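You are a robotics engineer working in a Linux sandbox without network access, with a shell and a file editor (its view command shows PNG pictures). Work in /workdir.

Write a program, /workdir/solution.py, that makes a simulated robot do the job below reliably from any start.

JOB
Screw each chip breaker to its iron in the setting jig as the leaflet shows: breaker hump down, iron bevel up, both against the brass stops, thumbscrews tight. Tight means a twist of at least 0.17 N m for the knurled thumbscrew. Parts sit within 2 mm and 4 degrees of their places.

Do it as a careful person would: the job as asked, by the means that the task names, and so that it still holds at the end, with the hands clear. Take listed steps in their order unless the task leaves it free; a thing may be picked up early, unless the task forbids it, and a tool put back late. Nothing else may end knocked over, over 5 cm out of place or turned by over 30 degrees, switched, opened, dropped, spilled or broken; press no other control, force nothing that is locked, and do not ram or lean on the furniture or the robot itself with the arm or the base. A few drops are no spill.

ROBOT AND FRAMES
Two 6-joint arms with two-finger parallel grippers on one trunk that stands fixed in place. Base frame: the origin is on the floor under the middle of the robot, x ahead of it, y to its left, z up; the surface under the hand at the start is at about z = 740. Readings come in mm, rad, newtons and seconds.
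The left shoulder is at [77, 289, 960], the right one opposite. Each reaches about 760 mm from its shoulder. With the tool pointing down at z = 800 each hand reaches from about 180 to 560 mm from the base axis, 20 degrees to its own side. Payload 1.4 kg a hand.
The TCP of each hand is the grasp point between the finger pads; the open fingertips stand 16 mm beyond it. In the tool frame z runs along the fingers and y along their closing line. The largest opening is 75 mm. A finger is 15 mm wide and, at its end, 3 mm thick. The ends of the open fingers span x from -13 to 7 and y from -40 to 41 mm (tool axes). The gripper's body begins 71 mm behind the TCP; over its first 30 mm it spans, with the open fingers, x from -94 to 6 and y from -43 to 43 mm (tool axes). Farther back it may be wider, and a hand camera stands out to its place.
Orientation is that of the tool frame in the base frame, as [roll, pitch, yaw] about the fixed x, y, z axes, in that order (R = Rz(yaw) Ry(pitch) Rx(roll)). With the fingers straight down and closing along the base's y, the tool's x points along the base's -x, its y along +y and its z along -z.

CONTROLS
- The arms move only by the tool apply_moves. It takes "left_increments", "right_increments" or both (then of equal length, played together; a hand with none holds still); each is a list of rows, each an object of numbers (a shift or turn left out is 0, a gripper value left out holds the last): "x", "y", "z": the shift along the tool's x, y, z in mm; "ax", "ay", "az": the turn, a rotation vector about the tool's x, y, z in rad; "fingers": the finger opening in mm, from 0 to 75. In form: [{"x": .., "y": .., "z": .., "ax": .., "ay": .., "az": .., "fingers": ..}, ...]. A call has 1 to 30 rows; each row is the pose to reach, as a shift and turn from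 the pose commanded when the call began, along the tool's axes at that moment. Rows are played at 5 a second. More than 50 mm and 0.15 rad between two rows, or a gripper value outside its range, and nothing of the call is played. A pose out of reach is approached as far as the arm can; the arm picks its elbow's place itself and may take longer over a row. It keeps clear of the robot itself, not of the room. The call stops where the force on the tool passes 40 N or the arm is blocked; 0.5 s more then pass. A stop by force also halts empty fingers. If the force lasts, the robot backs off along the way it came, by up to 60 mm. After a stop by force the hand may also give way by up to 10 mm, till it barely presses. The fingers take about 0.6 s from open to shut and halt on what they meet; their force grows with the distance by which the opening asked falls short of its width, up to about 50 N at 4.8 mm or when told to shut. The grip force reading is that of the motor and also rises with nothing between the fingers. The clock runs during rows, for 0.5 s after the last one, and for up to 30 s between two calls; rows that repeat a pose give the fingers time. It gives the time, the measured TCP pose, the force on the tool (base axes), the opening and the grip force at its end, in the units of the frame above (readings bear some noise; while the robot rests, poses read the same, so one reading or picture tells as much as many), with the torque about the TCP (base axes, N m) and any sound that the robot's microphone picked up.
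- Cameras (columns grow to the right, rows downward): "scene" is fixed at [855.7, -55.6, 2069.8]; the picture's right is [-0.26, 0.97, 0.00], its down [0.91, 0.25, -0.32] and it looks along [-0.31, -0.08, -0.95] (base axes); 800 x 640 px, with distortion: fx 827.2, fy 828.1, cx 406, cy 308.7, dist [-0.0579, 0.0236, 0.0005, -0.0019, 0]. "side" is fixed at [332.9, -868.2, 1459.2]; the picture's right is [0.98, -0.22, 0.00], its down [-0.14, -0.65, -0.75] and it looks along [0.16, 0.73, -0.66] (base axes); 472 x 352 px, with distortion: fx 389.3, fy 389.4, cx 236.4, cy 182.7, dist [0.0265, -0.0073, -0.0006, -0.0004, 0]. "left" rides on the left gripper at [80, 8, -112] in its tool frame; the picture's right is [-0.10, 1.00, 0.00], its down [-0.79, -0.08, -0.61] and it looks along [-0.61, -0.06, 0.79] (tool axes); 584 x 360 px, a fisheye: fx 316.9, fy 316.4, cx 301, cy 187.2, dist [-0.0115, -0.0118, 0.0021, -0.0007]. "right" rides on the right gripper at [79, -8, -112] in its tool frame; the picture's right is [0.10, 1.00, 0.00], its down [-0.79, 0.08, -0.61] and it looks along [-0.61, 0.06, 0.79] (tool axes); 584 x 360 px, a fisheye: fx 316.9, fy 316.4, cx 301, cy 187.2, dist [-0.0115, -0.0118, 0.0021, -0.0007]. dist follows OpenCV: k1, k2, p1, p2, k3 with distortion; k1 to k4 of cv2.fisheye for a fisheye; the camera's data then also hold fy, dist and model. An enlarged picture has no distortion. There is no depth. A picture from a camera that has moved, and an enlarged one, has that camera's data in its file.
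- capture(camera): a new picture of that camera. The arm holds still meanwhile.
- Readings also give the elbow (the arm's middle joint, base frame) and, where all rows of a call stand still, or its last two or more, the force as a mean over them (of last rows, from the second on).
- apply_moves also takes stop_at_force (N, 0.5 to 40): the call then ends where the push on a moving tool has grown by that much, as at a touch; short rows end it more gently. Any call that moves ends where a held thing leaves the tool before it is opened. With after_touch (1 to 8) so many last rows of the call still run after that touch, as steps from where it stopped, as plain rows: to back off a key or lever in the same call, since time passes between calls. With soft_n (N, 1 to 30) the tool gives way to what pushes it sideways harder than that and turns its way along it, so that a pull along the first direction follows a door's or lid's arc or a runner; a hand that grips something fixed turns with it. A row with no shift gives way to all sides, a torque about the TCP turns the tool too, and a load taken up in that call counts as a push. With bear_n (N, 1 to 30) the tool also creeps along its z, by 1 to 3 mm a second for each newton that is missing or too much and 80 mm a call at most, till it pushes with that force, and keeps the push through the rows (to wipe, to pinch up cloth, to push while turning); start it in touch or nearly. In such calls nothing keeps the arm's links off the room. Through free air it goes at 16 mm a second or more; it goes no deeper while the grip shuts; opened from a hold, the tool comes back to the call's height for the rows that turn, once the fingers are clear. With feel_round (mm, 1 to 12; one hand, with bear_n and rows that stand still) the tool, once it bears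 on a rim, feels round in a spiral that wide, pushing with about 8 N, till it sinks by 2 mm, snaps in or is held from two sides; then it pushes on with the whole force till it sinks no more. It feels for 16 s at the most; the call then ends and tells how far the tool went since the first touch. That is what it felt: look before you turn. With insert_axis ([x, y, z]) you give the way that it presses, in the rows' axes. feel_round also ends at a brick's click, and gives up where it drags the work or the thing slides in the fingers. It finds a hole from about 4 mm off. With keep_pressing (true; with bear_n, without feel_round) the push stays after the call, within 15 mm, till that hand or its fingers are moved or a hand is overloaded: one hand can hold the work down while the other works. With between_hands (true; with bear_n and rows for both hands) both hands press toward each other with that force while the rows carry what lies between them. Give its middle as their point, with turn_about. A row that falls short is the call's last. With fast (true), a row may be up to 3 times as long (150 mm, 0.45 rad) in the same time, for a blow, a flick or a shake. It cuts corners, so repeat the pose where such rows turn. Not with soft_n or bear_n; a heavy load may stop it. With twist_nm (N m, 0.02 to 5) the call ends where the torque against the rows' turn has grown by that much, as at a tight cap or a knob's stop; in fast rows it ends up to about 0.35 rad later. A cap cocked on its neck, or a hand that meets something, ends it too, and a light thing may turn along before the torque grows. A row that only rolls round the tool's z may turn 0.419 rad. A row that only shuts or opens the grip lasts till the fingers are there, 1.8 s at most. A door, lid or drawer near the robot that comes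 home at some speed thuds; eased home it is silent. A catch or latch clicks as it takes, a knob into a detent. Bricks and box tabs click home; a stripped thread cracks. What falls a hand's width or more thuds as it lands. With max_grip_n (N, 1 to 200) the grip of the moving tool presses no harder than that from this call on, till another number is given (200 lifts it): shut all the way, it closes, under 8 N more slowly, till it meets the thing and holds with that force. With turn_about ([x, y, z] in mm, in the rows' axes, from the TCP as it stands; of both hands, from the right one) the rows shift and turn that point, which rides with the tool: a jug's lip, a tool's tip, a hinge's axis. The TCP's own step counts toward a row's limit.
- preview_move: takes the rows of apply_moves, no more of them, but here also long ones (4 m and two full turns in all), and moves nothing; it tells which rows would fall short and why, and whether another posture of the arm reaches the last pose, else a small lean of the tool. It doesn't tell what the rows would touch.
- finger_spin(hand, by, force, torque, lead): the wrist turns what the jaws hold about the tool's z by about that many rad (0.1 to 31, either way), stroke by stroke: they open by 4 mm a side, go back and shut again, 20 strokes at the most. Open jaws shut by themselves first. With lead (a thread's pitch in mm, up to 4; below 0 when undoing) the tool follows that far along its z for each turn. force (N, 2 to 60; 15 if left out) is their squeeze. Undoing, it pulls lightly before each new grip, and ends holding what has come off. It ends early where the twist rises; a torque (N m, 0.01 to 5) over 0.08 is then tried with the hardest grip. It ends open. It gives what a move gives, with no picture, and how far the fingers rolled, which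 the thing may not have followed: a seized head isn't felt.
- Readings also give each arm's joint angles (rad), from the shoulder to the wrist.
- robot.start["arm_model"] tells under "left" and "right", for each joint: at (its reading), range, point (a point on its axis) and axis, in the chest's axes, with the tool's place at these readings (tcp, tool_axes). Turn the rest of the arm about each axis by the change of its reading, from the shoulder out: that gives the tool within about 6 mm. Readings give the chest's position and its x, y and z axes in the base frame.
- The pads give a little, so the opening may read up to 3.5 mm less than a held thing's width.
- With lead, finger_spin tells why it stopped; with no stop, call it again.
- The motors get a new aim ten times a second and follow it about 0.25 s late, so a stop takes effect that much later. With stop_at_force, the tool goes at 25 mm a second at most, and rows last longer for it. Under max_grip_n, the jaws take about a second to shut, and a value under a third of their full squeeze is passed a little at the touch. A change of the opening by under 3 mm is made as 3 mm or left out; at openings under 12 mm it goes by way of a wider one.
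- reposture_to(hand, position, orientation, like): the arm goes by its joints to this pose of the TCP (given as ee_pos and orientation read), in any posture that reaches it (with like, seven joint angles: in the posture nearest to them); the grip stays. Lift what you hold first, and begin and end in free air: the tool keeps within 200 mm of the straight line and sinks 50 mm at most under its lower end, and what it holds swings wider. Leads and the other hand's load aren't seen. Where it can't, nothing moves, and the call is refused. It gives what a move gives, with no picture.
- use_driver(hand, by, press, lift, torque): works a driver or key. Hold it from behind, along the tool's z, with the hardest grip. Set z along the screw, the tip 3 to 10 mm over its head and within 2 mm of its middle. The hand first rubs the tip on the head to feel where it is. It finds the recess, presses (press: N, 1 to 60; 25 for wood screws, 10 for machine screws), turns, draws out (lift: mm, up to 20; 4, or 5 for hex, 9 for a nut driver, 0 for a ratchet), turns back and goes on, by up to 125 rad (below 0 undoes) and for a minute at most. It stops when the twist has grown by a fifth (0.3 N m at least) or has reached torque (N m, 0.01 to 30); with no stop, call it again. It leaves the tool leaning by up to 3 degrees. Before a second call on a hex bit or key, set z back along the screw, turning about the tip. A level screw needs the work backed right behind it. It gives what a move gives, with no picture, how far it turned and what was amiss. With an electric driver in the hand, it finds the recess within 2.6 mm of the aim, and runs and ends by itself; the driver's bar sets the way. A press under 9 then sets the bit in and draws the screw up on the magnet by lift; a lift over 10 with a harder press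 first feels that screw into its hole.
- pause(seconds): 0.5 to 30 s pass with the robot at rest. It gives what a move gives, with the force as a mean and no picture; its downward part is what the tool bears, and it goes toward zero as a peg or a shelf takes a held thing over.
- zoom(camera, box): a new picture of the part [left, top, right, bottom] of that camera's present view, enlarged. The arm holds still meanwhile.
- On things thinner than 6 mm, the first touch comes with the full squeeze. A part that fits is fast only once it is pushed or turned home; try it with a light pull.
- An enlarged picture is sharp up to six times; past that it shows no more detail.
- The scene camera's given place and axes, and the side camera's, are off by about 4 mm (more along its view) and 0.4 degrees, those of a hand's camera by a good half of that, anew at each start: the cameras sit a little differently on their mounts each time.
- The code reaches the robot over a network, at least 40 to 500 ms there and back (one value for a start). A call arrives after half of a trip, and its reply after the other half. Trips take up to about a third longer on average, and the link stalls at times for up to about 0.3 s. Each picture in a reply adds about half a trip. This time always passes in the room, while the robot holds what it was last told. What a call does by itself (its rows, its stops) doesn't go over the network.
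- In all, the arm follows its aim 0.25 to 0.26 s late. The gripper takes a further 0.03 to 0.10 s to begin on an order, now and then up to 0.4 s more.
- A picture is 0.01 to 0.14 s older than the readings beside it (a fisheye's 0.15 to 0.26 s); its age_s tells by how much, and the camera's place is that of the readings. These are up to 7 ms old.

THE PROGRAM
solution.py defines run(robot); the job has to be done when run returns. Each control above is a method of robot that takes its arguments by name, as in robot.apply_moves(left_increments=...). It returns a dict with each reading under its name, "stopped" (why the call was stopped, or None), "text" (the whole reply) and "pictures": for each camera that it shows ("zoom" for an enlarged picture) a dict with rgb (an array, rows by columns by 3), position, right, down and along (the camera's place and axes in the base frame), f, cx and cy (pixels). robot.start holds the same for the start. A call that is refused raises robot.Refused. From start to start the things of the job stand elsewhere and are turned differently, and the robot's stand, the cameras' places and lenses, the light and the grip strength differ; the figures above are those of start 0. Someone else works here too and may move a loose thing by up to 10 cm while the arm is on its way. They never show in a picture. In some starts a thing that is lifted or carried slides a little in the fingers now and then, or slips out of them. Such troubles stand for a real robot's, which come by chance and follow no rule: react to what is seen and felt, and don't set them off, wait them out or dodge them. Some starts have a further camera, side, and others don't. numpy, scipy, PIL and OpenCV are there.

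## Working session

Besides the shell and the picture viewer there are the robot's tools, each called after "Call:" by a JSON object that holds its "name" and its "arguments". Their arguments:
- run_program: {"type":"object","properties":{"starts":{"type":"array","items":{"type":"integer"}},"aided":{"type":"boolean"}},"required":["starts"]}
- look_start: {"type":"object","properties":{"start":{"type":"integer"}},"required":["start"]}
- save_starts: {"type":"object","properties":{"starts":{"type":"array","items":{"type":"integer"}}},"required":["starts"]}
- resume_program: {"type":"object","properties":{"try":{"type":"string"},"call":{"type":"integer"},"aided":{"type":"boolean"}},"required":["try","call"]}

Start 0 reads:
time_s: 0.0
left_ee_pos: [314.9, 111.2, 967.7]
left_orientation: [-3.136, 0.0, 3.14]
left_force: [-0.4, -0.5, -0.2]
left_wrist_torque: [0.01, 0.02, -0.04]
left_grip_width: 75.1
left_gripper_force: 0.1
left_joint angles: [0.562, 0.311, 0.0, 1.515, 1.314, 1.567, 0.559]
left_elbow: [145.1, 246.2, 1210.8]
right_ee_pos: [297.8, -151.6, 1007.3]
right_orientation: [3.135, 0.003, -3.14]
right_force: [1.1, 0.3, 0.8]
right_wrist_torque: [-0.02, 0.05, 0.06]
right_grip_width: 75.1
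right_gripper_force: 0.1
right_joint angles: [0.483, 0.176, 0.0, 1.524, 1.436, 1.566, 0.48]
right_elbow: [119.1, -269.0, 1219.9]
chest position: [-0.0, -0.1, 960.0]
chest axes: [[1.0, 0.0, 0.0], [0.0, 1.0, 0.0], [0.0, 0.0, 1.0]]
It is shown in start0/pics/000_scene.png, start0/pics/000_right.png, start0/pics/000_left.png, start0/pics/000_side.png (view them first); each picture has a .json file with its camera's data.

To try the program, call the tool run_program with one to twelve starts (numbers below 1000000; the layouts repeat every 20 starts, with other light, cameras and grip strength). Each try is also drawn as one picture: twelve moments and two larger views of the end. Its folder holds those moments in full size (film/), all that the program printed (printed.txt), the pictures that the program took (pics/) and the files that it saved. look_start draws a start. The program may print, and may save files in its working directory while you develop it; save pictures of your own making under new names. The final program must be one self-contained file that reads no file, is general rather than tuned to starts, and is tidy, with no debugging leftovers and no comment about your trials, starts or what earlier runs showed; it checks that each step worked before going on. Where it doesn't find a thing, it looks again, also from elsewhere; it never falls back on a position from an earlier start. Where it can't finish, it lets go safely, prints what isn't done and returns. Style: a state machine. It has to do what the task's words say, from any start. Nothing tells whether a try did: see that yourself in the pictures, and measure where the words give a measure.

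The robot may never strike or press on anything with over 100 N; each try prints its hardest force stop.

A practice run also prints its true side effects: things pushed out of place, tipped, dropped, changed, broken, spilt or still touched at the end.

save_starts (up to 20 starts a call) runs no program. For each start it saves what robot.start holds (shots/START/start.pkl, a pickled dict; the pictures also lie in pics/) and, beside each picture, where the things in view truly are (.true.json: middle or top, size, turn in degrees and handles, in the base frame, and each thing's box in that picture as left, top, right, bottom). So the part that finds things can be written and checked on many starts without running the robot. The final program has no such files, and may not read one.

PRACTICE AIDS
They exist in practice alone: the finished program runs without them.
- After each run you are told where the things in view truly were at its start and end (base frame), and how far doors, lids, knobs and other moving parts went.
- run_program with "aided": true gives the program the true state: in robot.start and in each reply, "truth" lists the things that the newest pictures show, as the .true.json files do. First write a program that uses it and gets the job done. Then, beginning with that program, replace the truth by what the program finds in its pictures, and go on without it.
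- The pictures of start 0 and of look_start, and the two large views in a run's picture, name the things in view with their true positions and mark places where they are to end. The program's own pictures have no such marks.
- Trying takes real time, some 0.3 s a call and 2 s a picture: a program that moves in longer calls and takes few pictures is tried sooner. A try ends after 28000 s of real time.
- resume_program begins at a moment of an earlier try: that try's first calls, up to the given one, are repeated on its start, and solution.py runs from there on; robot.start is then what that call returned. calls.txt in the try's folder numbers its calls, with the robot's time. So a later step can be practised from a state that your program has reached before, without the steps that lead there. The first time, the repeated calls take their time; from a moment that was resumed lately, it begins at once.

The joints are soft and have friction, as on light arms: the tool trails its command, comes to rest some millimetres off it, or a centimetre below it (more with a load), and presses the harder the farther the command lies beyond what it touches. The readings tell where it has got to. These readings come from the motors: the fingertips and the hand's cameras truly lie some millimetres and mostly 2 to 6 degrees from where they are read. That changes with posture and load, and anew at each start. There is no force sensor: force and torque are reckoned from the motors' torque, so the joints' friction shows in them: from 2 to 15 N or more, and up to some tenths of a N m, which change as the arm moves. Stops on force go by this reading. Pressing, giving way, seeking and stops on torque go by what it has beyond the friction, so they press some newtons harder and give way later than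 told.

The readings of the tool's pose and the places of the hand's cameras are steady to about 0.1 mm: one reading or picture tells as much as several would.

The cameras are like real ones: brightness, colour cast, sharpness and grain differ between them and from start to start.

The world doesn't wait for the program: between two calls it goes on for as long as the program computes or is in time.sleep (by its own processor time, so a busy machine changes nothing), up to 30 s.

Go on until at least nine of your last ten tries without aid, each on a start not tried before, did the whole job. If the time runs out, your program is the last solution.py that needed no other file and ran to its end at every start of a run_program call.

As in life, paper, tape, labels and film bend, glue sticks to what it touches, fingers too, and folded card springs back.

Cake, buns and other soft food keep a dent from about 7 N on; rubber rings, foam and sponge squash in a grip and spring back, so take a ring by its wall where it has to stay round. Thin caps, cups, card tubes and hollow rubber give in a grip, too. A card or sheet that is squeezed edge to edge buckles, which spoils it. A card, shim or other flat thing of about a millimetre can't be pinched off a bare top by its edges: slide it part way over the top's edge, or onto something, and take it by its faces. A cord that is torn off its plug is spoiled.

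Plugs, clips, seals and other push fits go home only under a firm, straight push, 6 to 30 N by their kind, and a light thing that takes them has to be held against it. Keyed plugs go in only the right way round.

```bash
cd /workdir; ls -laR . | head -50; for f in start0/pics/*.json; do echo $f; cat $f; echo; done; nproc; free -g; python3 -c "import cv2, scipy, numpy, sys; print(cv2.__version__, scipy.__version__, numpy.__version__, sys.version)"
```

```text
.:
total 16
drwxr-xr-x  4 agent agent 4096 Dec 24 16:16 .
drwxr-xr-x 22 root  root  4096 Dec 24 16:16 ..
drwxr-xr-x  2 agent agent 4096 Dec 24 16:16 pics
drwxr-xr-x  3 agent agent 4096 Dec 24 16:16 start0

./pics:
total 8
drwxr-xr-x 2 agent agent 4096 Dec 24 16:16 .
drwxr-xr-x 4 agent agent 4096 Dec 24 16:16 ..

./start0:
total 12
drwxr-xr-x 3 agent agent 4096 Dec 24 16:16 .
drwxr-xr-x 4 agent agent 4096 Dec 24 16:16 ..
drwxr-xr-x 2 agent agent 4096 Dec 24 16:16 pics

./start0/pics:
total 1616
drwxr-xr-x 2 agent agent   4096 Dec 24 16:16 .
drwxr-xr-x 3 agent agent   4096 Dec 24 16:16 ..
-rw-r--r-- 1 agent agent    275 Jan  1  1970 000_left.json
-rw-r--r-- 1 agent agent 265627 Jan  1  1970 000_left.png
-rw-r--r-- 1 agent agent    274 Jan  1  1970 000_right.json
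-rw-r--r-- 1 agent agent 336624 Jan  1  1970 000_right.png
-rw-r--r-- 1 agent agent    273 Jan  1  1970 000_scene.json
-rw-r--r-- 1 agent agent 767753 Jan  1  1970 000_scene.png
-rw-r--r-- 1 agent agent    276 Jan  1  1970 000_side.json
-rw-r--r-- 1 agent agent 251373 Jan  1  1970 000_side.png
start0/pics/000_left.json
{"position": [235.5, 119.1, 1077.9], "right": [0.098, 0.9952, -0.0057], "down": [0.7873, -0.0741, 0.6122], "along": [0.6088, -0.0644, -0.7907], "f": 316.9, "cx": 301.0, "cy": 187.2, "fy": 316.4, "dist": [-0.0115, -0.0118, 0.0021, -0.0007], "model": "fisheye", "age_s": 0.205}
start0/pics/000_right.json
{"position": [218.7, -159.4, 1119.0], "right": [-0.1015, 0.9948, 0.0057], "down": [0.7853, 0.0767, 0.6143], "along": [0.6107, 0.0669, -0.789], "f": 316.9, "cx": 301.0, "cy": 187.2, "fy": 316.4, "dist": [-0.0115, -0.0118, 0.0021, -0.0007], "model": "fisheye", "age_s": 0.228}
start0/pics/000_scene.json
{"position": [855.7, -55.6, 2069.8], "right": [-0.2616, 0.9652, 0.0], "down": [0.9141, 0.2478, -0.3211], "along": [-0.3099, -0.084, -0.947], "f": 827.2, "cx": 406.0, "cy": 308.7, "fy": 828.1, "dist": [-0.0579, 0.0236, 0.0005, -0.0019, 0], "model": "radial", "age_s": 0.094}
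start0/pics/000_side.json
{"position": [332.9, -868.2, 1459.2], "right": [0.9766, -0.2151, 0.0], "down": [-0.1428, -0.6484, -0.7478], "along": [0.1609, 0.7303, -0.664], "f": 389.3, "cx": 236.4, "cy": 182.7, "fy": 389.4, "dist": [0.0265, -0.0073, -0.0006, -0.0004, 0], "model": "radial", "age_s": 0.089}
2
               total        used        free      shared  buff/cache   available
Mem:               3           0           3           0           0           3
Swap:              0           0           0
4.12.0 1.16.1 2.3.5 3.13.15 (main, Aug  5 2026, 12:25:43) [GCC 15.3.0]
```

View /workdir/start0/pics/000_scene.png

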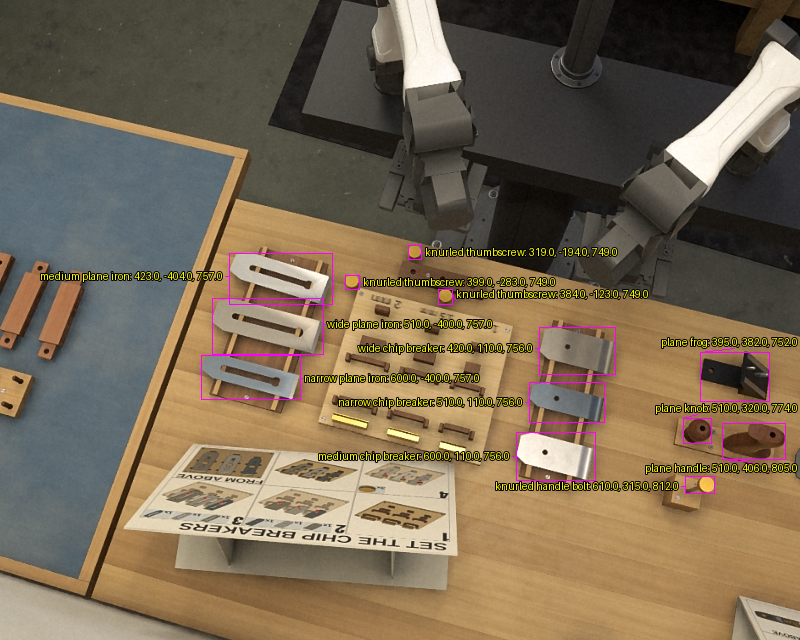

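View /workdir/start0/pics/000_right.png

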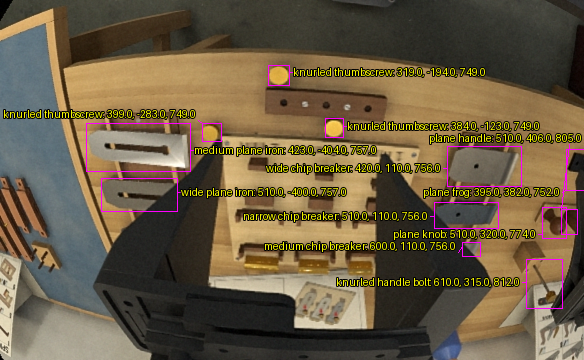

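View /workdir/start0/pics/000_left.png

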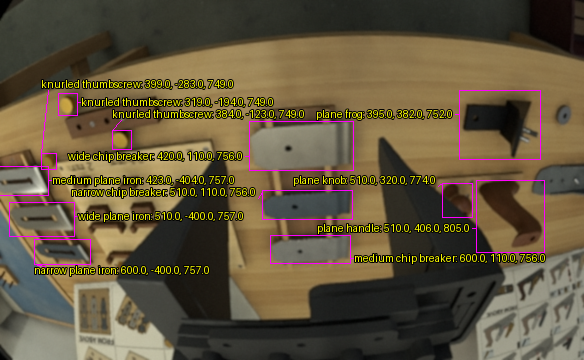

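View /workdir/start0/pics/000_side.png

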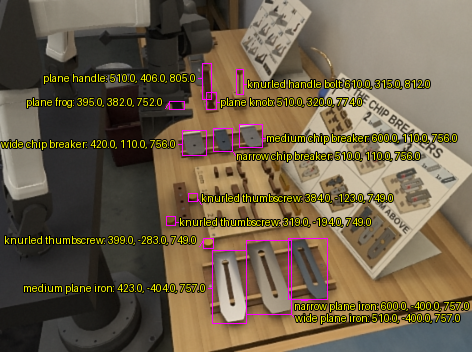

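Call:
{"name": "save_starts", "arguments": {"starts": [0,1,2,3,4,5,6,7,8,9,10,11,12,13,14,15,16,17,18,19]}}

```text
shots/0: start.pkl, pics/000_scene.true.json, pics/000_right.true.json, pics/000_left.true.json, pics/000_side.true.json
shots/1: start.pkl, pics/000_scene.true.json, pics/000_right.true.json, pics/000_left.true.json, pics/000_side.true.json
shots/2: start.pkl, pics/000_scene.true.json, pics/000_right.true.json, pics/000_left.true.json, pics/000_side.true.json
shots/3: start.pkl, pics/000_scene.true.json, pics/000_right.true.json, pics/000_left.true.json, pics/000_side.true.json
shots/4: start.pkl, pics/000_scene.true.json, pics/000_right.true.json, pics/000_left.true.json, pics/000_side.true.json
shots/5: start.pkl, pics/000_scene.true.json, pics/000_right.true.json, pics/000_left.true.json, pics/000_side.true.json
shots/6: start.pkl, pics/000_scene.true.json, pics/000_right.true.json, pics/000_left.true.json, pics/000_side.true.json
shots/7: start.pkl, pics/000_scene.true.json, pics/000_right.true.json, pics/000_left.true.json, pics/000_side.true.json
shots/8: start.pkl, pics/000_scene.true.json, pics/000_right.true.json, pics/000_left.true.json, pics/000_side.true.json
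shots/9: start.pkl, pics/000_scene.true.json, pics/000_right.true.json, pics/000_left.true.json, pics/000_side.true.json
shots/10: start.pkl, pics/000_scene.true.json, pics/000_right.true.json, pics/000_left.true.json, pics/000_side.true.json
shots/11: start.pkl, pics/000_scene.true.json, pics/000_right.true.json, pics/000_left.true.json, pics/000_side.true.json
shots/12: start.pkl, pics/000_scene.true.json, pics/000_right.true.json, pics/000_left.true.json, pics/000_side.true.json
shots/13: start.pkl, pics/000_scene.true.json, pics/000_right.true.json, pics/000_left.true.json, pics/000_side.true.json
shots/14: start.pkl, pics/000_scene.true.json, pics/000_right.true.json, pics/000_left.true.json, pics/000_side.true.json
shots/15: start.pkl, pics/000_scene.true.json, pics/000_right.true.json, pics/000_left.true.json, pics/000_side.true.json
shots/16: start.pkl, pics/000_scene.true.json, pics/000_right.true.json, pics/000_left.true.json, pics/000_side.true.json
shots/17: start.pkl, pics/000_scene.true.json, pics/000_right.true.json, pics/000_left.true.json, pics/000_side.true.json
shots/18: start.pkl, pics/000_scene.true.json, pics/000_right.true.json, pics/000_left.true.json, pics/000_side.true.json
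shots/19: start.pkl, pics/000_scene.true.json, pics/000_right.true.json, pics/000_left.true.json, pics/000_side.true.json
```

```bash
cd /workdir; ls -la shots/0 shots/0/pics; cat shots/0/pics/000_scene.true.json; python3 -c "
import pickle
d=pickle.load(open('shots/0/start.pkl','rb'))
for k,v in d.items():
    if k=='pictures':
        for c,p in v.items(): print(c,{a:(b.shape if hasattr(b,'shape') else b) for a,b in p.items()})
    else: print(k,repr(v)[:3000])
"
```

```text
shots/0:
total 3236
drwxr-xr-x  3 agent agent    4096 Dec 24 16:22 .
drwxr-xr-x 22 agent agent    4096 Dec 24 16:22 ..
drwxr-xr-x  2 agent agent    4096 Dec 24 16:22 pics
-rw-r--r--  1 agent agent 3301335 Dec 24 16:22 start.pkl

shots/0/pics:
total 1616
drwxr-xr-x 2 agent agent   4096 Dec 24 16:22 .
drwxr-xr-x 3 agent agent   4096 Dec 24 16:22 ..
-rw-r--r-- 1 agent agent    275 Jan  1  1970 000_left.json
-rw-r--r-- 1 agent agent 253126 Jan  1  1970 000_left.png
-rw-r--r-- 1 agent agent   2273 Jan  1  1970 000_left.true.json
-rw-r--r-- 1 agent agent    274 Jan  1  1970 000_right.json
-rw-r--r-- 1 agent agent 333632 Jan  1  1970 000_right.png
-rw-r--r-- 1 agent agent   2282 Jan  1  1970 000_right.true.json
-rw-r--r-- 1 agent agent    273 Jan  1  1970 000_scene.json
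-rw-r--r-- 1 agent agent 786227 Jan  1  1970 000_scene.png
-rw-r--r-- 1 agent agent   2314 Jan  1  1970 000_scene.true.json
-rw-r--r-- 1 agent agent    276 Jan  1  1970 000_side.json
-rw-r--r-- 1 agent agent 237166 Jan  1  1970 000_side.png
-rw-r--r-- 1 agent agent   2309 Jan  1  1970 000_side.true.json
{"time_s": 0.0, "things": [{"name": "narrow chip breaker", "centre": [510.0, 110.0, 756.0], "size": [118.0, 41.0, 5.0], "yaw": -90.0, "tilt": 0, "foot_top_z": [753.0, 758.0], "box": [529, 382, 604, 422]}, {"name": "narrow plane iron", "centre": [600.0, -400.0, 757.0], "size": [160.0, 41.0, 3.0], "yaw": -90.0, "tilt": 0, "foot_top_z": [756.0, 759.0], "box": [201, 355, 300, 399]}, {"name": "medium chip breaker", "centre": [600.0, 110.0, 756.0], "size": [118.0, 51.0, 5.0], "yaw": -90.0, "tilt": 0, "foot_top_z": [753.0, 758.0], "box": [516, 432, 595, 480]}, {"name": "medium plane iron", "centre": [423.0, -404.0, 757.0], "size": [172.0, 51.0, 3.0], "yaw": -93.0, "tilt": 0, "foot_top_z": [756.0, 759.0], "box": [229, 253, 332, 304]}, {"name": "wide chip breaker", "centre": [420.0, 110.0, 756.0], "size": [118.0, 57.0, 5.0], "yaw": -90.0, "tilt": 0, "foot_top_z": [753.0, 758.0], "box": [539, 327, 615, 374]}, {"name": "wide plane iron", "centre": [510.0, -400.0, 757.0], "size": [182.0, 57.0, 3.0], "yaw": -90.0, "tilt": 0, "foot_top_z": [756.0, 759.0], "box": [212, 298, 323, 354]}, {"name": "knurled thumbscrew", "centre": [319.0, -194.0, 749.0], "size": [23.0, 23.0, 17.0], "yaw": 173.0, "tilt": 0, "foot_top_z": [740.0, 757.0], "box": [408, 245, 421, 259]}, {"name": "knurled thumbscrew", "centre": [384.0, -123.0, 749.0], "size": [23.0, 23.0, 17.0], "yaw": -34.0, "tilt": 0, "foot_top_z": [740.0, 757.0], "box": [438, 289, 452, 304]}, {"name": "knurled thumbscrew", "centre": [399.0, -283.0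, 749.0], "size": [23.0, 23.0, 17.0], "yaw": -156.0, "tilt": 0, "foot_top_z": [740.0, 757.0], "box": [345, 275, 359, 289]}, {"name": "plane knob", "centre": [510.0, 320.0, 774.0], "size": [35.0, 35.0, 52.0], "yaw": -90.0, "tilt": 0, "foot_top_z": [748.0, 800.0], "box": [683, 418, 711, 443]}, {"name": "plane frog", "centre": [395.0, 382.0, 752.0], "size": [90.0, 52.0, 102.0], "yaw": -90.0, "tilt": 45, "foot_top_z": [684.0, 820.0], "box": [700, 352, 769, 401]}, {"name": "knurled handle bolt", "centre": [610.0, 315.0, 812.0], "size": [22.0, 22.0, 132.0], "yaw": -90.0, "tilt": 0, "foot_top_z": [746.0, 878.0], "box": [685, 476, 714, 493]}, {"name": "plane handle", "centre": [510.0, 406.0, 805.0], "size": [76.0, 24.0, 114.0], "yaw": -90.0, "tilt": 0, "foot_top_z": [748.0, 862.0], "box": [722, 423, 785, 459]}]}stopped None
text 'time_s: 0.0\nleft_ee_pos: [314.9, 111.2, 967.7]\nleft_orientation: [-3.136, 0.0, 3.14]\nleft_force: [-0.4, -0.5, -0.2]\nleft_wrist_torque: [0.01, 0.02, -0.04]\nleft_grip_width: 75.1\nleft_gripper_force: 0.1\nleft_joint angles: [0.562, 0.311, 0.0, 1.515, 1.314, 1.567, 0.559]\nleft_elbow: [145.1, 246.2, 1210.8]\nright_ee_pos: [297.8, -151.6, 1007.3]\nright_orientation: [3.135, 0.003, -3.14]\nright_force: [1.1, 0.3, 0.8]\nright_wrist_torque: [-0.02, 0.05, 0.06]\nright_grip_width: 75.1\nright_gripper_force: 0.1\nright_joint angles: [0.483, 0.176, 0.0, 1.524, 1.436, 1.566, 0.48]\nright_elbow: [119.1, -269.0, 1219.9]\nchest position: [-0.0, -0.1, 960.0]\nchest axes: [[1.0, 0.0, 0.0], [0.0, 1.0, 0.0], [0.0, 0.0, 1.0]]'
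time_s 0.0
left_ee_pos [314.9, 111.2, 967.7]
left_orientation [-3.136, 0.0, 3.14]
left_force [-0.4, -0.5, -0.2]
left_wrist_torque [0.01, 0.02, -0.04]
left_grip_width 75.1
left_gripper_force 0.1
left_joint angles [0.562, 0.311, 0.0, 1.515, 1.314, 1.567, 0.559]
left_elbow [145.1, 246.2, 1210.8]
right_ee_pos [297.8, -151.6, 1007.3]
right_orientation [3.135, 0.003, -3.14]
right_force [1.1, 0.3, 0.8]
right_wrist_torque [-0.02, 0.05, 0.06]
right_grip_width 75.1
right_gripper_force 0.1
right_joint angles [0.483, 0.176, 0.0, 1.524, 1.436, 1.566, 0.48]
right_elbow [119.1, -269.0, 1219.9]
chest position [-0.0, -0.1, 960.0]
chest axes [[1.0, 0.0, 0.0], [0.0, 1.0, 0.0], [0.0, 0.0, 1.0]]
scene {'position': (3,), 'right': (3,), 'down': (3,), 'along': (3,), 'f': 827.2, 'cx': 406.0, 'cy': 308.7, 'fy': 828.1, 'dist': (5,), 'model': 'radial', 'age_s': 0.094, 'rgb': (640, 800, 3)}
right {'position': (3,), 'right': (3,), 'down': (3,), 'along': (3,), 'f': 316.9, 'cx': 301.0, 'cy': 187.2, 'fy': 316.4, 'dist': (4,), 'model': 'fisheye', 'age_s': 0.228, 'rgb': (360, 584, 3)}
left {'position': (3,), 'right': (3,), 'down': (3,), 'along': (3,), 'f': 316.9, 'cx': 301.0, 'cy': 187.2, 'fy': 316.4, 'dist': (4,), 'model': 'fisheye', 'age_s': 0.205, 'rgb': (360, 584, 3)}
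side {'position': (3,), 'right': (3,), 'down': (3,), 'along': (3,), 'f': 389.3, 'cx': 236.4, 'cy': 182.7, 'fy': 389.4, 'dist': (5,), 'model': 'radial', 'age_s': 0.089, 'rgb': (352, 472, 3)}
arm_model {'left': {'at': [0.56165, 0.31067, 0.0, 1.51425, 1.31371, 1.56661, 0.5592], 'range': [[-2.58309, 3.01942], [-1.53589, 2.05949], [0.0, 0.0], [0.03491, 3.05433], [-1.53589, 1.53589], [0.03491, 3.10669], [-2.05949, 2.05949]], 'point': [[60.0, 300.0, -40.9], [76.9, 289.3, 0.0], [76.9, 289.3, 0.0], [145.2, 246.3, 251.4], [358.7, 112.0, 247.8], [392.3, 90.9, 174.0], [358.9, 111.8, 138.5]], 'axis': [[0.0, 0.0, -1.0], [0.5325, 0.8464, 0.0], [0.0, 0.0, 0.0], [0.5325, 0.8464, 0.0], [0.5325, 0.8464, 0.0], [0.8464, -0.5325, 0.0029], [-0.0002, 0.0051, 1.0]], 'slides': [False, False, False, False, False, False, False], 'tcp': [314.9, 111.2, 7.5], 'tool_axes': [[-1.0, 0.0023, -0.0003], [0.0023, 1.0, -0.0051], [0.0002, -0.0051, -1.0]]}, 'right': {'at': [0.48293, 0.1768, 0.0, 1.52332, 1.43571, 1.56626, 0.48066], 'range': [[-2.58309, 3.01942], [-1.53589, 2.05949], [0.0, 0.0], [0.03491, 3.05433], [-1.53589, 1.53589], [0.03491, 3.10669], [-2.05949, 2.05949]], 'point': [[60.0, -300.0, -40.9], [77.7, -290.7, 0.0], [77.7, -290.7, 0.0], [118.8, -269.1, 259.9], [340.8, -152.7, 287.8], [376.2, -134.2, 214.0], [341.3, -152.3, 178.5]], 'axis': [[0.0, 0.0, 1.0], [-0.4644, 0.8856, 0.0], [0.0, 0.0, 0.0], [-0.4644, 0.8856, 0.0], [-0.4644, 0.8856, 0.0], [-0.8856, -0.4644, -0.0058], [0.003, 0.0067, -1.0]], 'slides': [False, False, False, False, False, False, False], 'tcp': [297.7, -151.5, 47.4], 'tool_axes': [[-1.0, -0.0022, -0.003], [-0.0023, 1.0, 0.0067], [0.003, 0.0067, -1.0]]}}
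```

```bash
cd /workdir; mkdir -p v; python3 -c "
import json,glob,pickle
for s in range(20):
    print('start',s)
    d=pickle.load(open(f'shots/{s}/start.pkl','rb'))
    print('  ',list(d['pictures']), d['left_ee_pos'], d['right_ee_pos'], d['chest position'], d['pictures']['scene']['position'], d['pictures']['scene']['rgb'].shape, d['pictures']['scene']['f'],d['pictures']['left']['rgb'].shape, d['pictures']['left']['f'])
    for t in json.load(open(f'shots/{s}/pics/000_scene.true.json'))['things']:
        if 'breaker' in t['name'] or 'iron' in t['name'] or 'thumb' in t['name']:
            print('   ',t['name'],t['centre'],t['size'],t['yaw'],t['tilt'],t['foot_top_z'])
" | head -130
python3 -c "
import cv2,numpy as np
ims=[cv2.imread(f'shots/{s}/pics/000_scene.png') for s in range(20)]
for k in range(5):
    g=[cv2.resize(i,(800,640)) for i in ims[4*k:4*k+4]]
    cv2.imwrite(f'v/sc{k}.png',np.vstack([np.hstack(g[:2]),np.hstack(g[2:])]))
"
```

```text
start 0
   ['scene', 'right', 'left', 'side'] [314.9, 111.2, 967.7] [297.8, -151.6, 1007.3] [-0.0, -0.1, 960.0] [ 855.7  -55.6 2069.8] (640, 800, 3) 827.2 (360, 584, 3) 316.9
    narrow chip breaker [510.0, 110.0, 756.0] [118.0, 41.0, 5.0] -90.0 0 [753.0, 758.0]
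    narrow plane iron [600.0, -400.0, 757.0] [160.0, 41.0, 3.0] -90.0 0 [756.0, 759.0]
    medium chip breaker [600.0, 110.0, 756.0] [118.0, 51.0, 5.0] -90.0 0 [753.0, 758.0]
    medium plane iron [423.0, -404.0, 757.0] [172.0, 51.0, 3.0] -93.0 0 [756.0, 759.0]
    wide chip breaker [420.0, 110.0, 756.0] [118.0, 57.0, 5.0] -90.0 0 [753.0, 758.0]
    wide plane iron [510.0, -400.0, 757.0] [182.0, 57.0, 3.0] -90.0 0 [756.0, 759.0]
    knurled thumbscrew [319.0, -194.0, 749.0] [23.0, 23.0, 17.0] 173.0 0 [740.0, 757.0]
    knurled thumbscrew [384.0, -123.0, 749.0] [23.0, 23.0, 17.0] -34.0 0 [740.0, 757.0]
    knurled thumbscrew [399.0, -283.0, 749.0] [23.0, 23.0, 17.0] -156.0 0 [740.0, 757.0]
start 1
   ['scene', 'right', 'left', 'side'] [304.6, 136.4, 967.6] [320.7, -93.0, 967.4] [-0.0, -0.1, 959.9] [ 687.7 -201.3 1765.3] (640, 800, 3) 672.3 (360, 584, 3) 316.9
    narrow chip breaker [510.0, 160.0, 756.0] [118.0, 41.0, 5.0] -90.0 0 [753.0, 758.0]
    narrow plane iron [600.0, -348.0, 757.0] [160.0, 41.0, 3.0] -93.0 0 [756.0, 759.0]
    medium chip breaker [600.0, 160.0, 756.0] [118.0, 51.0, 5.0] -90.0 0 [753.0, 758.0]
    medium plane iron [430.0, -353.0, 757.0] [172.0, 51.0, 3.0] -90.0 0 [756.0, 759.0]
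    wide chip breaker [420.0, 160.0, 756.0] [118.0, 57.0, 5.0] -90.0 0 [753.0, 758.0]
    wide plane iron [510.0, -350.0, 757.0] [182.0, 57.0, 3.0] -90.0 0 [756.0, 759.0]
    knurled thumbscrew [397.0, -40.0, 748.0] [23.0, 23.0, 17.0] -102.0 44 [732.0, 764.0]
    knurled thumbscrew [337.0, 18.0, 749.0] [23.0, 23.0, 17.0] -60.0 0 [740.0, 757.0]
    knurled thumbscrew [329.0, -149.0, 748.0] [23.0, 23.0, 17.0] -54.0 44 [731.0, 765.0]
start 2
   ['scene', 'right', 'left', 'side'] [300.3, 146.0, 967.7] [321.3, -92.2, 967.5] [-0.1, 0.0, 959.8] [ 784.7 -304.9 2056.3] (640, 800, 3) 801.4 (360, 584, 3) 316.9
    narrow chip breaker [460.0, 160.0, 756.0] [118.0, 41.0, 5.0] -90.0 0 [753.0, 758.0]
    narrow plane iron [550.0, -350.0, 757.0] [160.0, 41.0, 3.0] -90.0 0 [756.0, 759.0]
    medium chip breaker [550.0, 160.0, 756.0] [118.0, 51.0, 5.0] -90.0 0 [753.0, 758.0]
    medium plane iron [370.0, -350.0, 757.0] [172.0, 51.0, 3.0] -90.0 0 [756.0, 759.0]
    wide chip breaker [370.0, 160.0, 756.0] [118.0, 57.0, 5.0] -90.0 0 [753.0, 758.0]
    wide plane iron [460.0, -350.0, 757.0] [182.0, 57.0, 3.0] -90.0 0 [756.0, 759.0]
    knurled thumbscrew [337.0, -16.0, 748.0] [23.0, 23.0, 17.0] -133.0 44 [732.0, 764.0]
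    knurled thumbscrew [326.0, -213.0, 749.0] [23.0, 23.0, 17.0] -148.0 0 [740.0, 757.0]
    knurled thumbscrew [283.0, -197.0, 749.0] [23.0, 23.0, 17.0] 3.0 0 [740.0, 757.0]
start 3
   ['scene', 'right', 'left', 'side'] [285.9, 172.2, 1022.1] [264.4, -68.3, 1012.9] [0.0, 0.1, 959.9] [ 258.9 -283.3 2144.1] (640, 800, 3) 827.2 (360, 584, 3) 316.9
    narrow chip breaker [360.0, 160.0, 756.0] [118.0, 41.0, 5.0] -90.0 0 [753.0, 758.0]
    narrow plane iron [450.0, -350.0, 757.0] [160.0, 41.0, 3.0] -90.0 0 [756.0, 759.0]
    medium chip breaker [450.0, 160.0, 756.0] [118.0, 51.0, 5.0] -90.0 0 [753.0, 758.0]
    medium plane iron [270.0, -350.0, 757.0] [172.0, 51.0, 3.0] -90.0 0 [756.0, 759.0]
    wide chip breaker [270.0, 160.0, 756.0] [118.0, 57.0, 5.0] -90.0 0 [753.0, 758.0]
    wide plane iron [359.0, -349.0, 757.0] [182.0, 57.0, 3.0] -91.0 0 [756.0, 759.0]
    knurled thumbscrew [212.0, 70.0, 749.0] [23.0, 23.0, 17.0] 26.0 0 [740.0, 757.0]
    knurled thumbscrew [246.0, -97.0, 748.0] [23.0, 23.0, 17.0] -14.0 44 [732.0, 764.0]
    knurled thumbscrew [240.0, -223.0, 749.0] [23.0, 23.0, 17.0] 4.0 0 [740.0, 757.0]
    chip breaker leaflet [654.0, -131.0, 873.0] [420.0, 193.0, 265.0] -107.0 0 [740.0, 1005.0]
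start 4
   ['scene', 'right', 'left', 'side'] [319.8, 99.6, 967.5] [292.8, -160.3, 1031.3] [-0.1, -0.1, 960.2] [ 525.4 -225.3 1805.2] (640, 800, 3) 565.6 (360, 584, 3) 316.9
    narrow chip breaker [560.0, 60.0, 756.0] [118.0, 41.0, 5.0] -90.0 0 [753.0, 758.0]
    narrow plane iron [650.0, -450.0, 757.0] [160.0, 41.0, 3.0] -90.0 0 [756.0, 759.0]
    medium chip breaker [650.0, 60.0, 756.0] [118.0, 51.0, 5.0] -90.0 0 [753.0, 758.0]
    medium plane iron [472.0, -454.0, 757.0] [172.0, 51.0, 3.0] -90.0 0 [756.0, 759.0]
    wide chip breaker [470.0, 60.0, 756.0] [118.0, 57.0, 5.0] -90.0 0 [753.0, 758.0]
    wide plane iron [560.0, -450.0, 757.0] [182.0, 57.0, 3.0] -90.0 0 [756.0, 759.0]
    knurled thumbscrew [381.0, -144.0, 748.0] [23.0, 23.0, 17.0] -125.0 44 [731.0, 765.0]
    knurled thumbscrew [367.0, -233.0, 749.0] [23.0, 23.0, 17.0] 56.0 0 [740.0, 757.0]
    knurled thumbscrew [383.0, -362.0, 749.0] [23.0, 23.0, 17.0] 35.0 0 [740.0, 757.0]
start 5
   ['scene', 'right', 'left', 'side'] [257.5, 89.8, 1015.6] [314.9, -113.8, 967.5] [-0.0, -0.1, 959.9] [-142.8 -206.6 2073.3] (640, 800, 3) 827.2 (360, 584, 3) 316.9
    narrow chip breaker [410.0, 110.0, 756.0] [118.0, 41.0, 5.0] -90.0 0 [753.0, 758.0]
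    narrow plane iron [500.0, -400.0, 757.0] [160.0, 41.0, 3.0] -90.0 0 [756.0, 759.0]
    medium chip breaker [500.0, 110.0, 756.0] [118.0, 51.0, 5.0] -90.0 0 [753.0, 758.0]
    medium plane iron [320.0, -400.0, 757.0] [172.0, 51.0, 3.0] -90.0 0 [756.0, 759.0]
    wide chip breaker [320.0, 110.0, 756.0] [118.0, 57.0, 5.0] -90.0 0 [753.0, 758.0]
    wide plane iron [410.0, -400.0, 757.0] [182.0, 57.0, 3.0] -90.0 0 [756.0, 759.0]
    knurled thumbscrew [299.0, 7.0, 748.0] [23.0, 23.0, 17.0] 52.0 44 [732.0, 764.0]
    knurled thumbscrew [231.0, -62.0, 748.0] [23.0, 23.0, 17.0] 91.0 45 [734.0, 763.0]
    knurled thumbscrew [255.0, -187.0, 756.0] [23.0, 23.0, 17.0] -90.0 0 [748.0, 765.0]
    chip breaker leaflet [655.0, -219.0, 873.0] [420.0, 193.0, 265.0] -92.0 0 [740.0, 1005.0]
start 6
   ['scene', 'right', 'left', 'side'] [304.2, 136.9, 967.6] [313.1, -117.0, 967.7] [0.0, -0.0, 959.9] [ 672.8 -106.4 1751.2] (640, 800, 3) 677.5 (360, 584, 3) 316.9
    narrow chip breaker [460.0, 110.0, 756.0] [118.0, 41.0, 5.0] -90.0 0 [753.0, 758.0]
    narrow plane iron [550.0, -400.0, 757.0] [160.0, 41.0, 3.0] -90.0 0 [756.0, 759.0]
    medium chip breaker [550.0, 110.0, 756.0] [118.0, 51.0, 5.0] -90.0 0 [753.0, 758.0]
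    medium plane iron [370.0, -400.0, 757.0] [172.0, 51.0, 3.0] -90.0 0 [756.0, 759.0]
    wide chip breaker [370.0, 110.0, 756.0] [118.0, 57.0, 5.0] -90.0 0 [753.0, 758.0]
    wide plane iron [452.0, -399.0, 757.0] [182.0, 57.0, 3.0] -94.0 0 [756.0, 759.0]
    knurled thumbscrew [262.0, 1.0, 749.0] [23.0, 23.0, 17.0] -50.0 0 [740.0, 757.0]
    knurled thumbscrew [305.0, -135.0, 756.0] [23.0, 23.0, 17.0] -90.0 0 [748.0, 765.0]
    knurled thumbscrew [303.0, -242.0, 749.0] [23.0, 23.0, 17.0] -147.0 0 [740.0, 757.0]
start 7
   ['scene', 'right', 'left', 'side'] [344.8, 308.5, 967.3] [272.7, -22.3, 967.6] [0.0, 0.1, 960.0] [ 158.5 -113.9 2106.8] (640, 800, 3) 827.2 (360, 584, 3) 316.9
    narrow chip breaker [510.0, 260.0, 756.0] [118.0, 41.0, 5.0] -90.0 0 [753.0, 758.0]
    narrow plane iron [600.0, -250.0, 757.0] [160.0, 41.0, 3.0] -90.0 0 [756.0, 759.0]
    medium chip breaker [600.0, 260.0, 756.0] [118.0, 51.0, 5.0] -90.0 0 [753.0, 758.0]
    medium plane iron [420.0, -250.0, 757.0] [172.0, 51.0, 3.0] -90.0 0 [756.0, 759.0]
    wide chip breaker [420.0, 260.0, 756.0] [118.0, 57.0, 5.0] -90.0 0 [753.0, 758.0]
    wide plane iron [510.0, -250.0, 757.0] [182.0, 57.0, 3.0] -90.0 0 [756.0, 759.0]
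    knurled thumbscrew [348.0, 190.0, 749.0] [23.0, 23.0, 17.0] 179.0 0 [740.0, 757.0]
    knurled thumbscrew [384.0, 131.0, 751.0] [23.0, 23.0, 17.0] 94.0 90 [737.0, 765.0]
    knurled thumbscrew [362.0, -140.0, 749.0] [23.0, 23.0, 17.0] 144.0 0 [740.0, 757.0]
start 8
   ['scene', 'right', 'left', 'side'] [306.0, 133.1, 967.7] [297.8, -150.6, 1013.8] [0.3, -0.0, 960.1] [ 227.  -128.5 1797. ] (640, 800, 3) 714.4 (360, 584, 3) 316.9
    narrow chip breaker [410.0, 110.0, 756.0] [118.0, 41.0, 5.0] -90.0 0 [753.0, 758.0]
    narrow plane iron [500.0, -400.0, 757.0] [160.0, 41.0, 3.0] -90.0 0 [756.0, 759.0]
    medium chip breaker [500.0, 110.0, 756.0] [118.0, 51.0, 5.0] -90.0 0 [753.0, 758.0]
    medium plane iron [320.0, -400.0, 757.0] [172.0, 51.0, 3.0] -90.0 0 [756.0, 759.0]
    wide chip breaker [320.0, 110.0, 756.0] [118.0, 57.0, 5.0] -90.0 0 [753.0, 758.0]
    wide plane iron [410.0, -400.0, 757.0] [182.0, 57.0, 3.0] -90.0 0 [756.0, 759.0]
    knurled thumbscrew [256.0, 24.0, 749.0] [23.0, 23.0, 17.0] -70.0 0 [740.0, 757.0]
    knurled thumbscrew [291.0, -138.0, 749.0] [23.0, 23.0, 17.0] 66.0 0 [740.0, 757.0]
    knurled thumbscrew [287.0, -218.0, 749.0] [23.0, 23.0, 17.0] 103.0 0 [740.0, 757.0]
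start 9
   ['scene', 'right', 'left', 'side'] [342.1, 198.7, 967.4] [267.2, -58.6, 967.5] [-0.0, 0.0, 960.1] [ 369.1 -148.5 1812.6] (640, 800, 3) 622.9 (360, 584, 3) 316.9
    narrow chip breaker [410.0, 160.0, 756.0] [118.0, 41.0, 5.0] -90.0 0 [753.0, 758.0]
    narrow plane iron [500.0, -350.0, 757.0] [160.0, 41.0, 3.0] -90.0 0 [756.0, 759.0]
    medium chip breaker [500.0, 160.0, 756.0] [118.0, 51.0, 5.0] -90.0 0 [753.0, 758.0]
    medium plane iron [320.0, -350.0, 757.0] [172.0, 51.0, 3.0] -90.0 0 [756.0, 759.0]
    wide chip breaker [320.0, 160.0, 756.0] [118.0, 57.0, 5.0] -90.0 0 [753.0, 758.0]
    wide plane iron [410.0, -350.0, 757.0] [182.0, 57.0, 3.0] -90.0 0 [756.0, 759.0]
    knurled thumbscrew [245.0, 91.0, 749.0] [23.0, 23.0, 17.0] 84.0 0 [740.0, 757.0]
    knurled thumbscrew [290.0, -76.0, 751.0] [23.0, 23.0, 17.0] -85.0 90 [737.0, 765.0]
    knurled thumbscrew [275.0, -226.0, 749.0] [23.0, 23.0, 17.0] 16.0 0 [740.0, 757.0]
    chip breaker leaflet [680.0, -44.0, 873.0] [420.0, 193.0, 265.0] -91.0 0 [740.0, 1005.0]
start 10
   ['scene', 'right', 'left', 'side'] [275.1, 439.6, 965.0] [299.4, -147.6, 967.5] [0.3, -0.0, 959.9] [ 746.9  -71.4 2218.5] (640, 800, 3) 827.2 (360, 584, 3) 316.9
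    narrow chip breaker [510.0, 60.0, 756.0] [118.0, 41.0, 5.0] -90.0 0 [753.0, 758.0]
    narrow plane iron [600.0, -450.0, 757.0] [160.0, 41.0, 3.0] -90.0 0 [756.0, 759.0]
    medium chip breaker [600.0, 60.0, 756.0] [118.0, 51.0, 5.0] -90.0 0 [753.0, 758.0]
    medium plane iron [433.0, -439.0, 757.0] [172.0, 51.0, 3.0] -92.0 0 [756.0, 759.0]
    wide chip breaker [420.0, 60.0, 756.0] [118.0, 57.0, 5.0] -90.0 0 [753.0, 758.0]
    wide plane iron [510.0, -450.0, 757.0] [182.0, 57.0, 3.0] -90.0 0 [756.0, 759.0]
    knurled thumbscrew [377.0, -67.0, 749.0] [23.0, 23.0, 17.0] 137.0 0 [740.0, 757.0]
    knurled thumbscrew [385.0, -157.0, 749.0] [23.0, 23.0, 17.0] 71.0 0 [740.0, 757.0]
    knurled thumbscrew [390.0, -233.0, 751.0] [23.0, 23.0, 17.0] -99.0 90 [737.0, 765.0]
start 11
   ['scene', 'right', 'left', 'side'] [296.7, 152.2, 967.5] [299.1, -148.8, 967.7] [0.1, 0.1, 959.8] [ 272.6 -262.4 1774.7] (640, 800, 3) 677.9 (360, 584, 3) 316.9
    narrow chip breaker [460.0, 110.0, 756.0] [118.0, 41.0, 5.0] -90.0 0 [753.0, 758.0]
    narrow plane iron [550.0, -400.0, 757.0] [160.0, 41.0, 3.0] -90.0 0 [756.0, 759.0]
    medium chip breaker [550.0, 110.0, 756.0] [118.0, 51.0, 5.0] -90.0 0 [753.0, 758.0]
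    medium plane iron [367.0, -384.0, 757.0] [172.0, 51.0, 3.0] -90.0 0 [756.0, 759.0]Exception ignored on flushing sys.stdout:
BrokenPipeError: [Errno 32] Broken pipe
```

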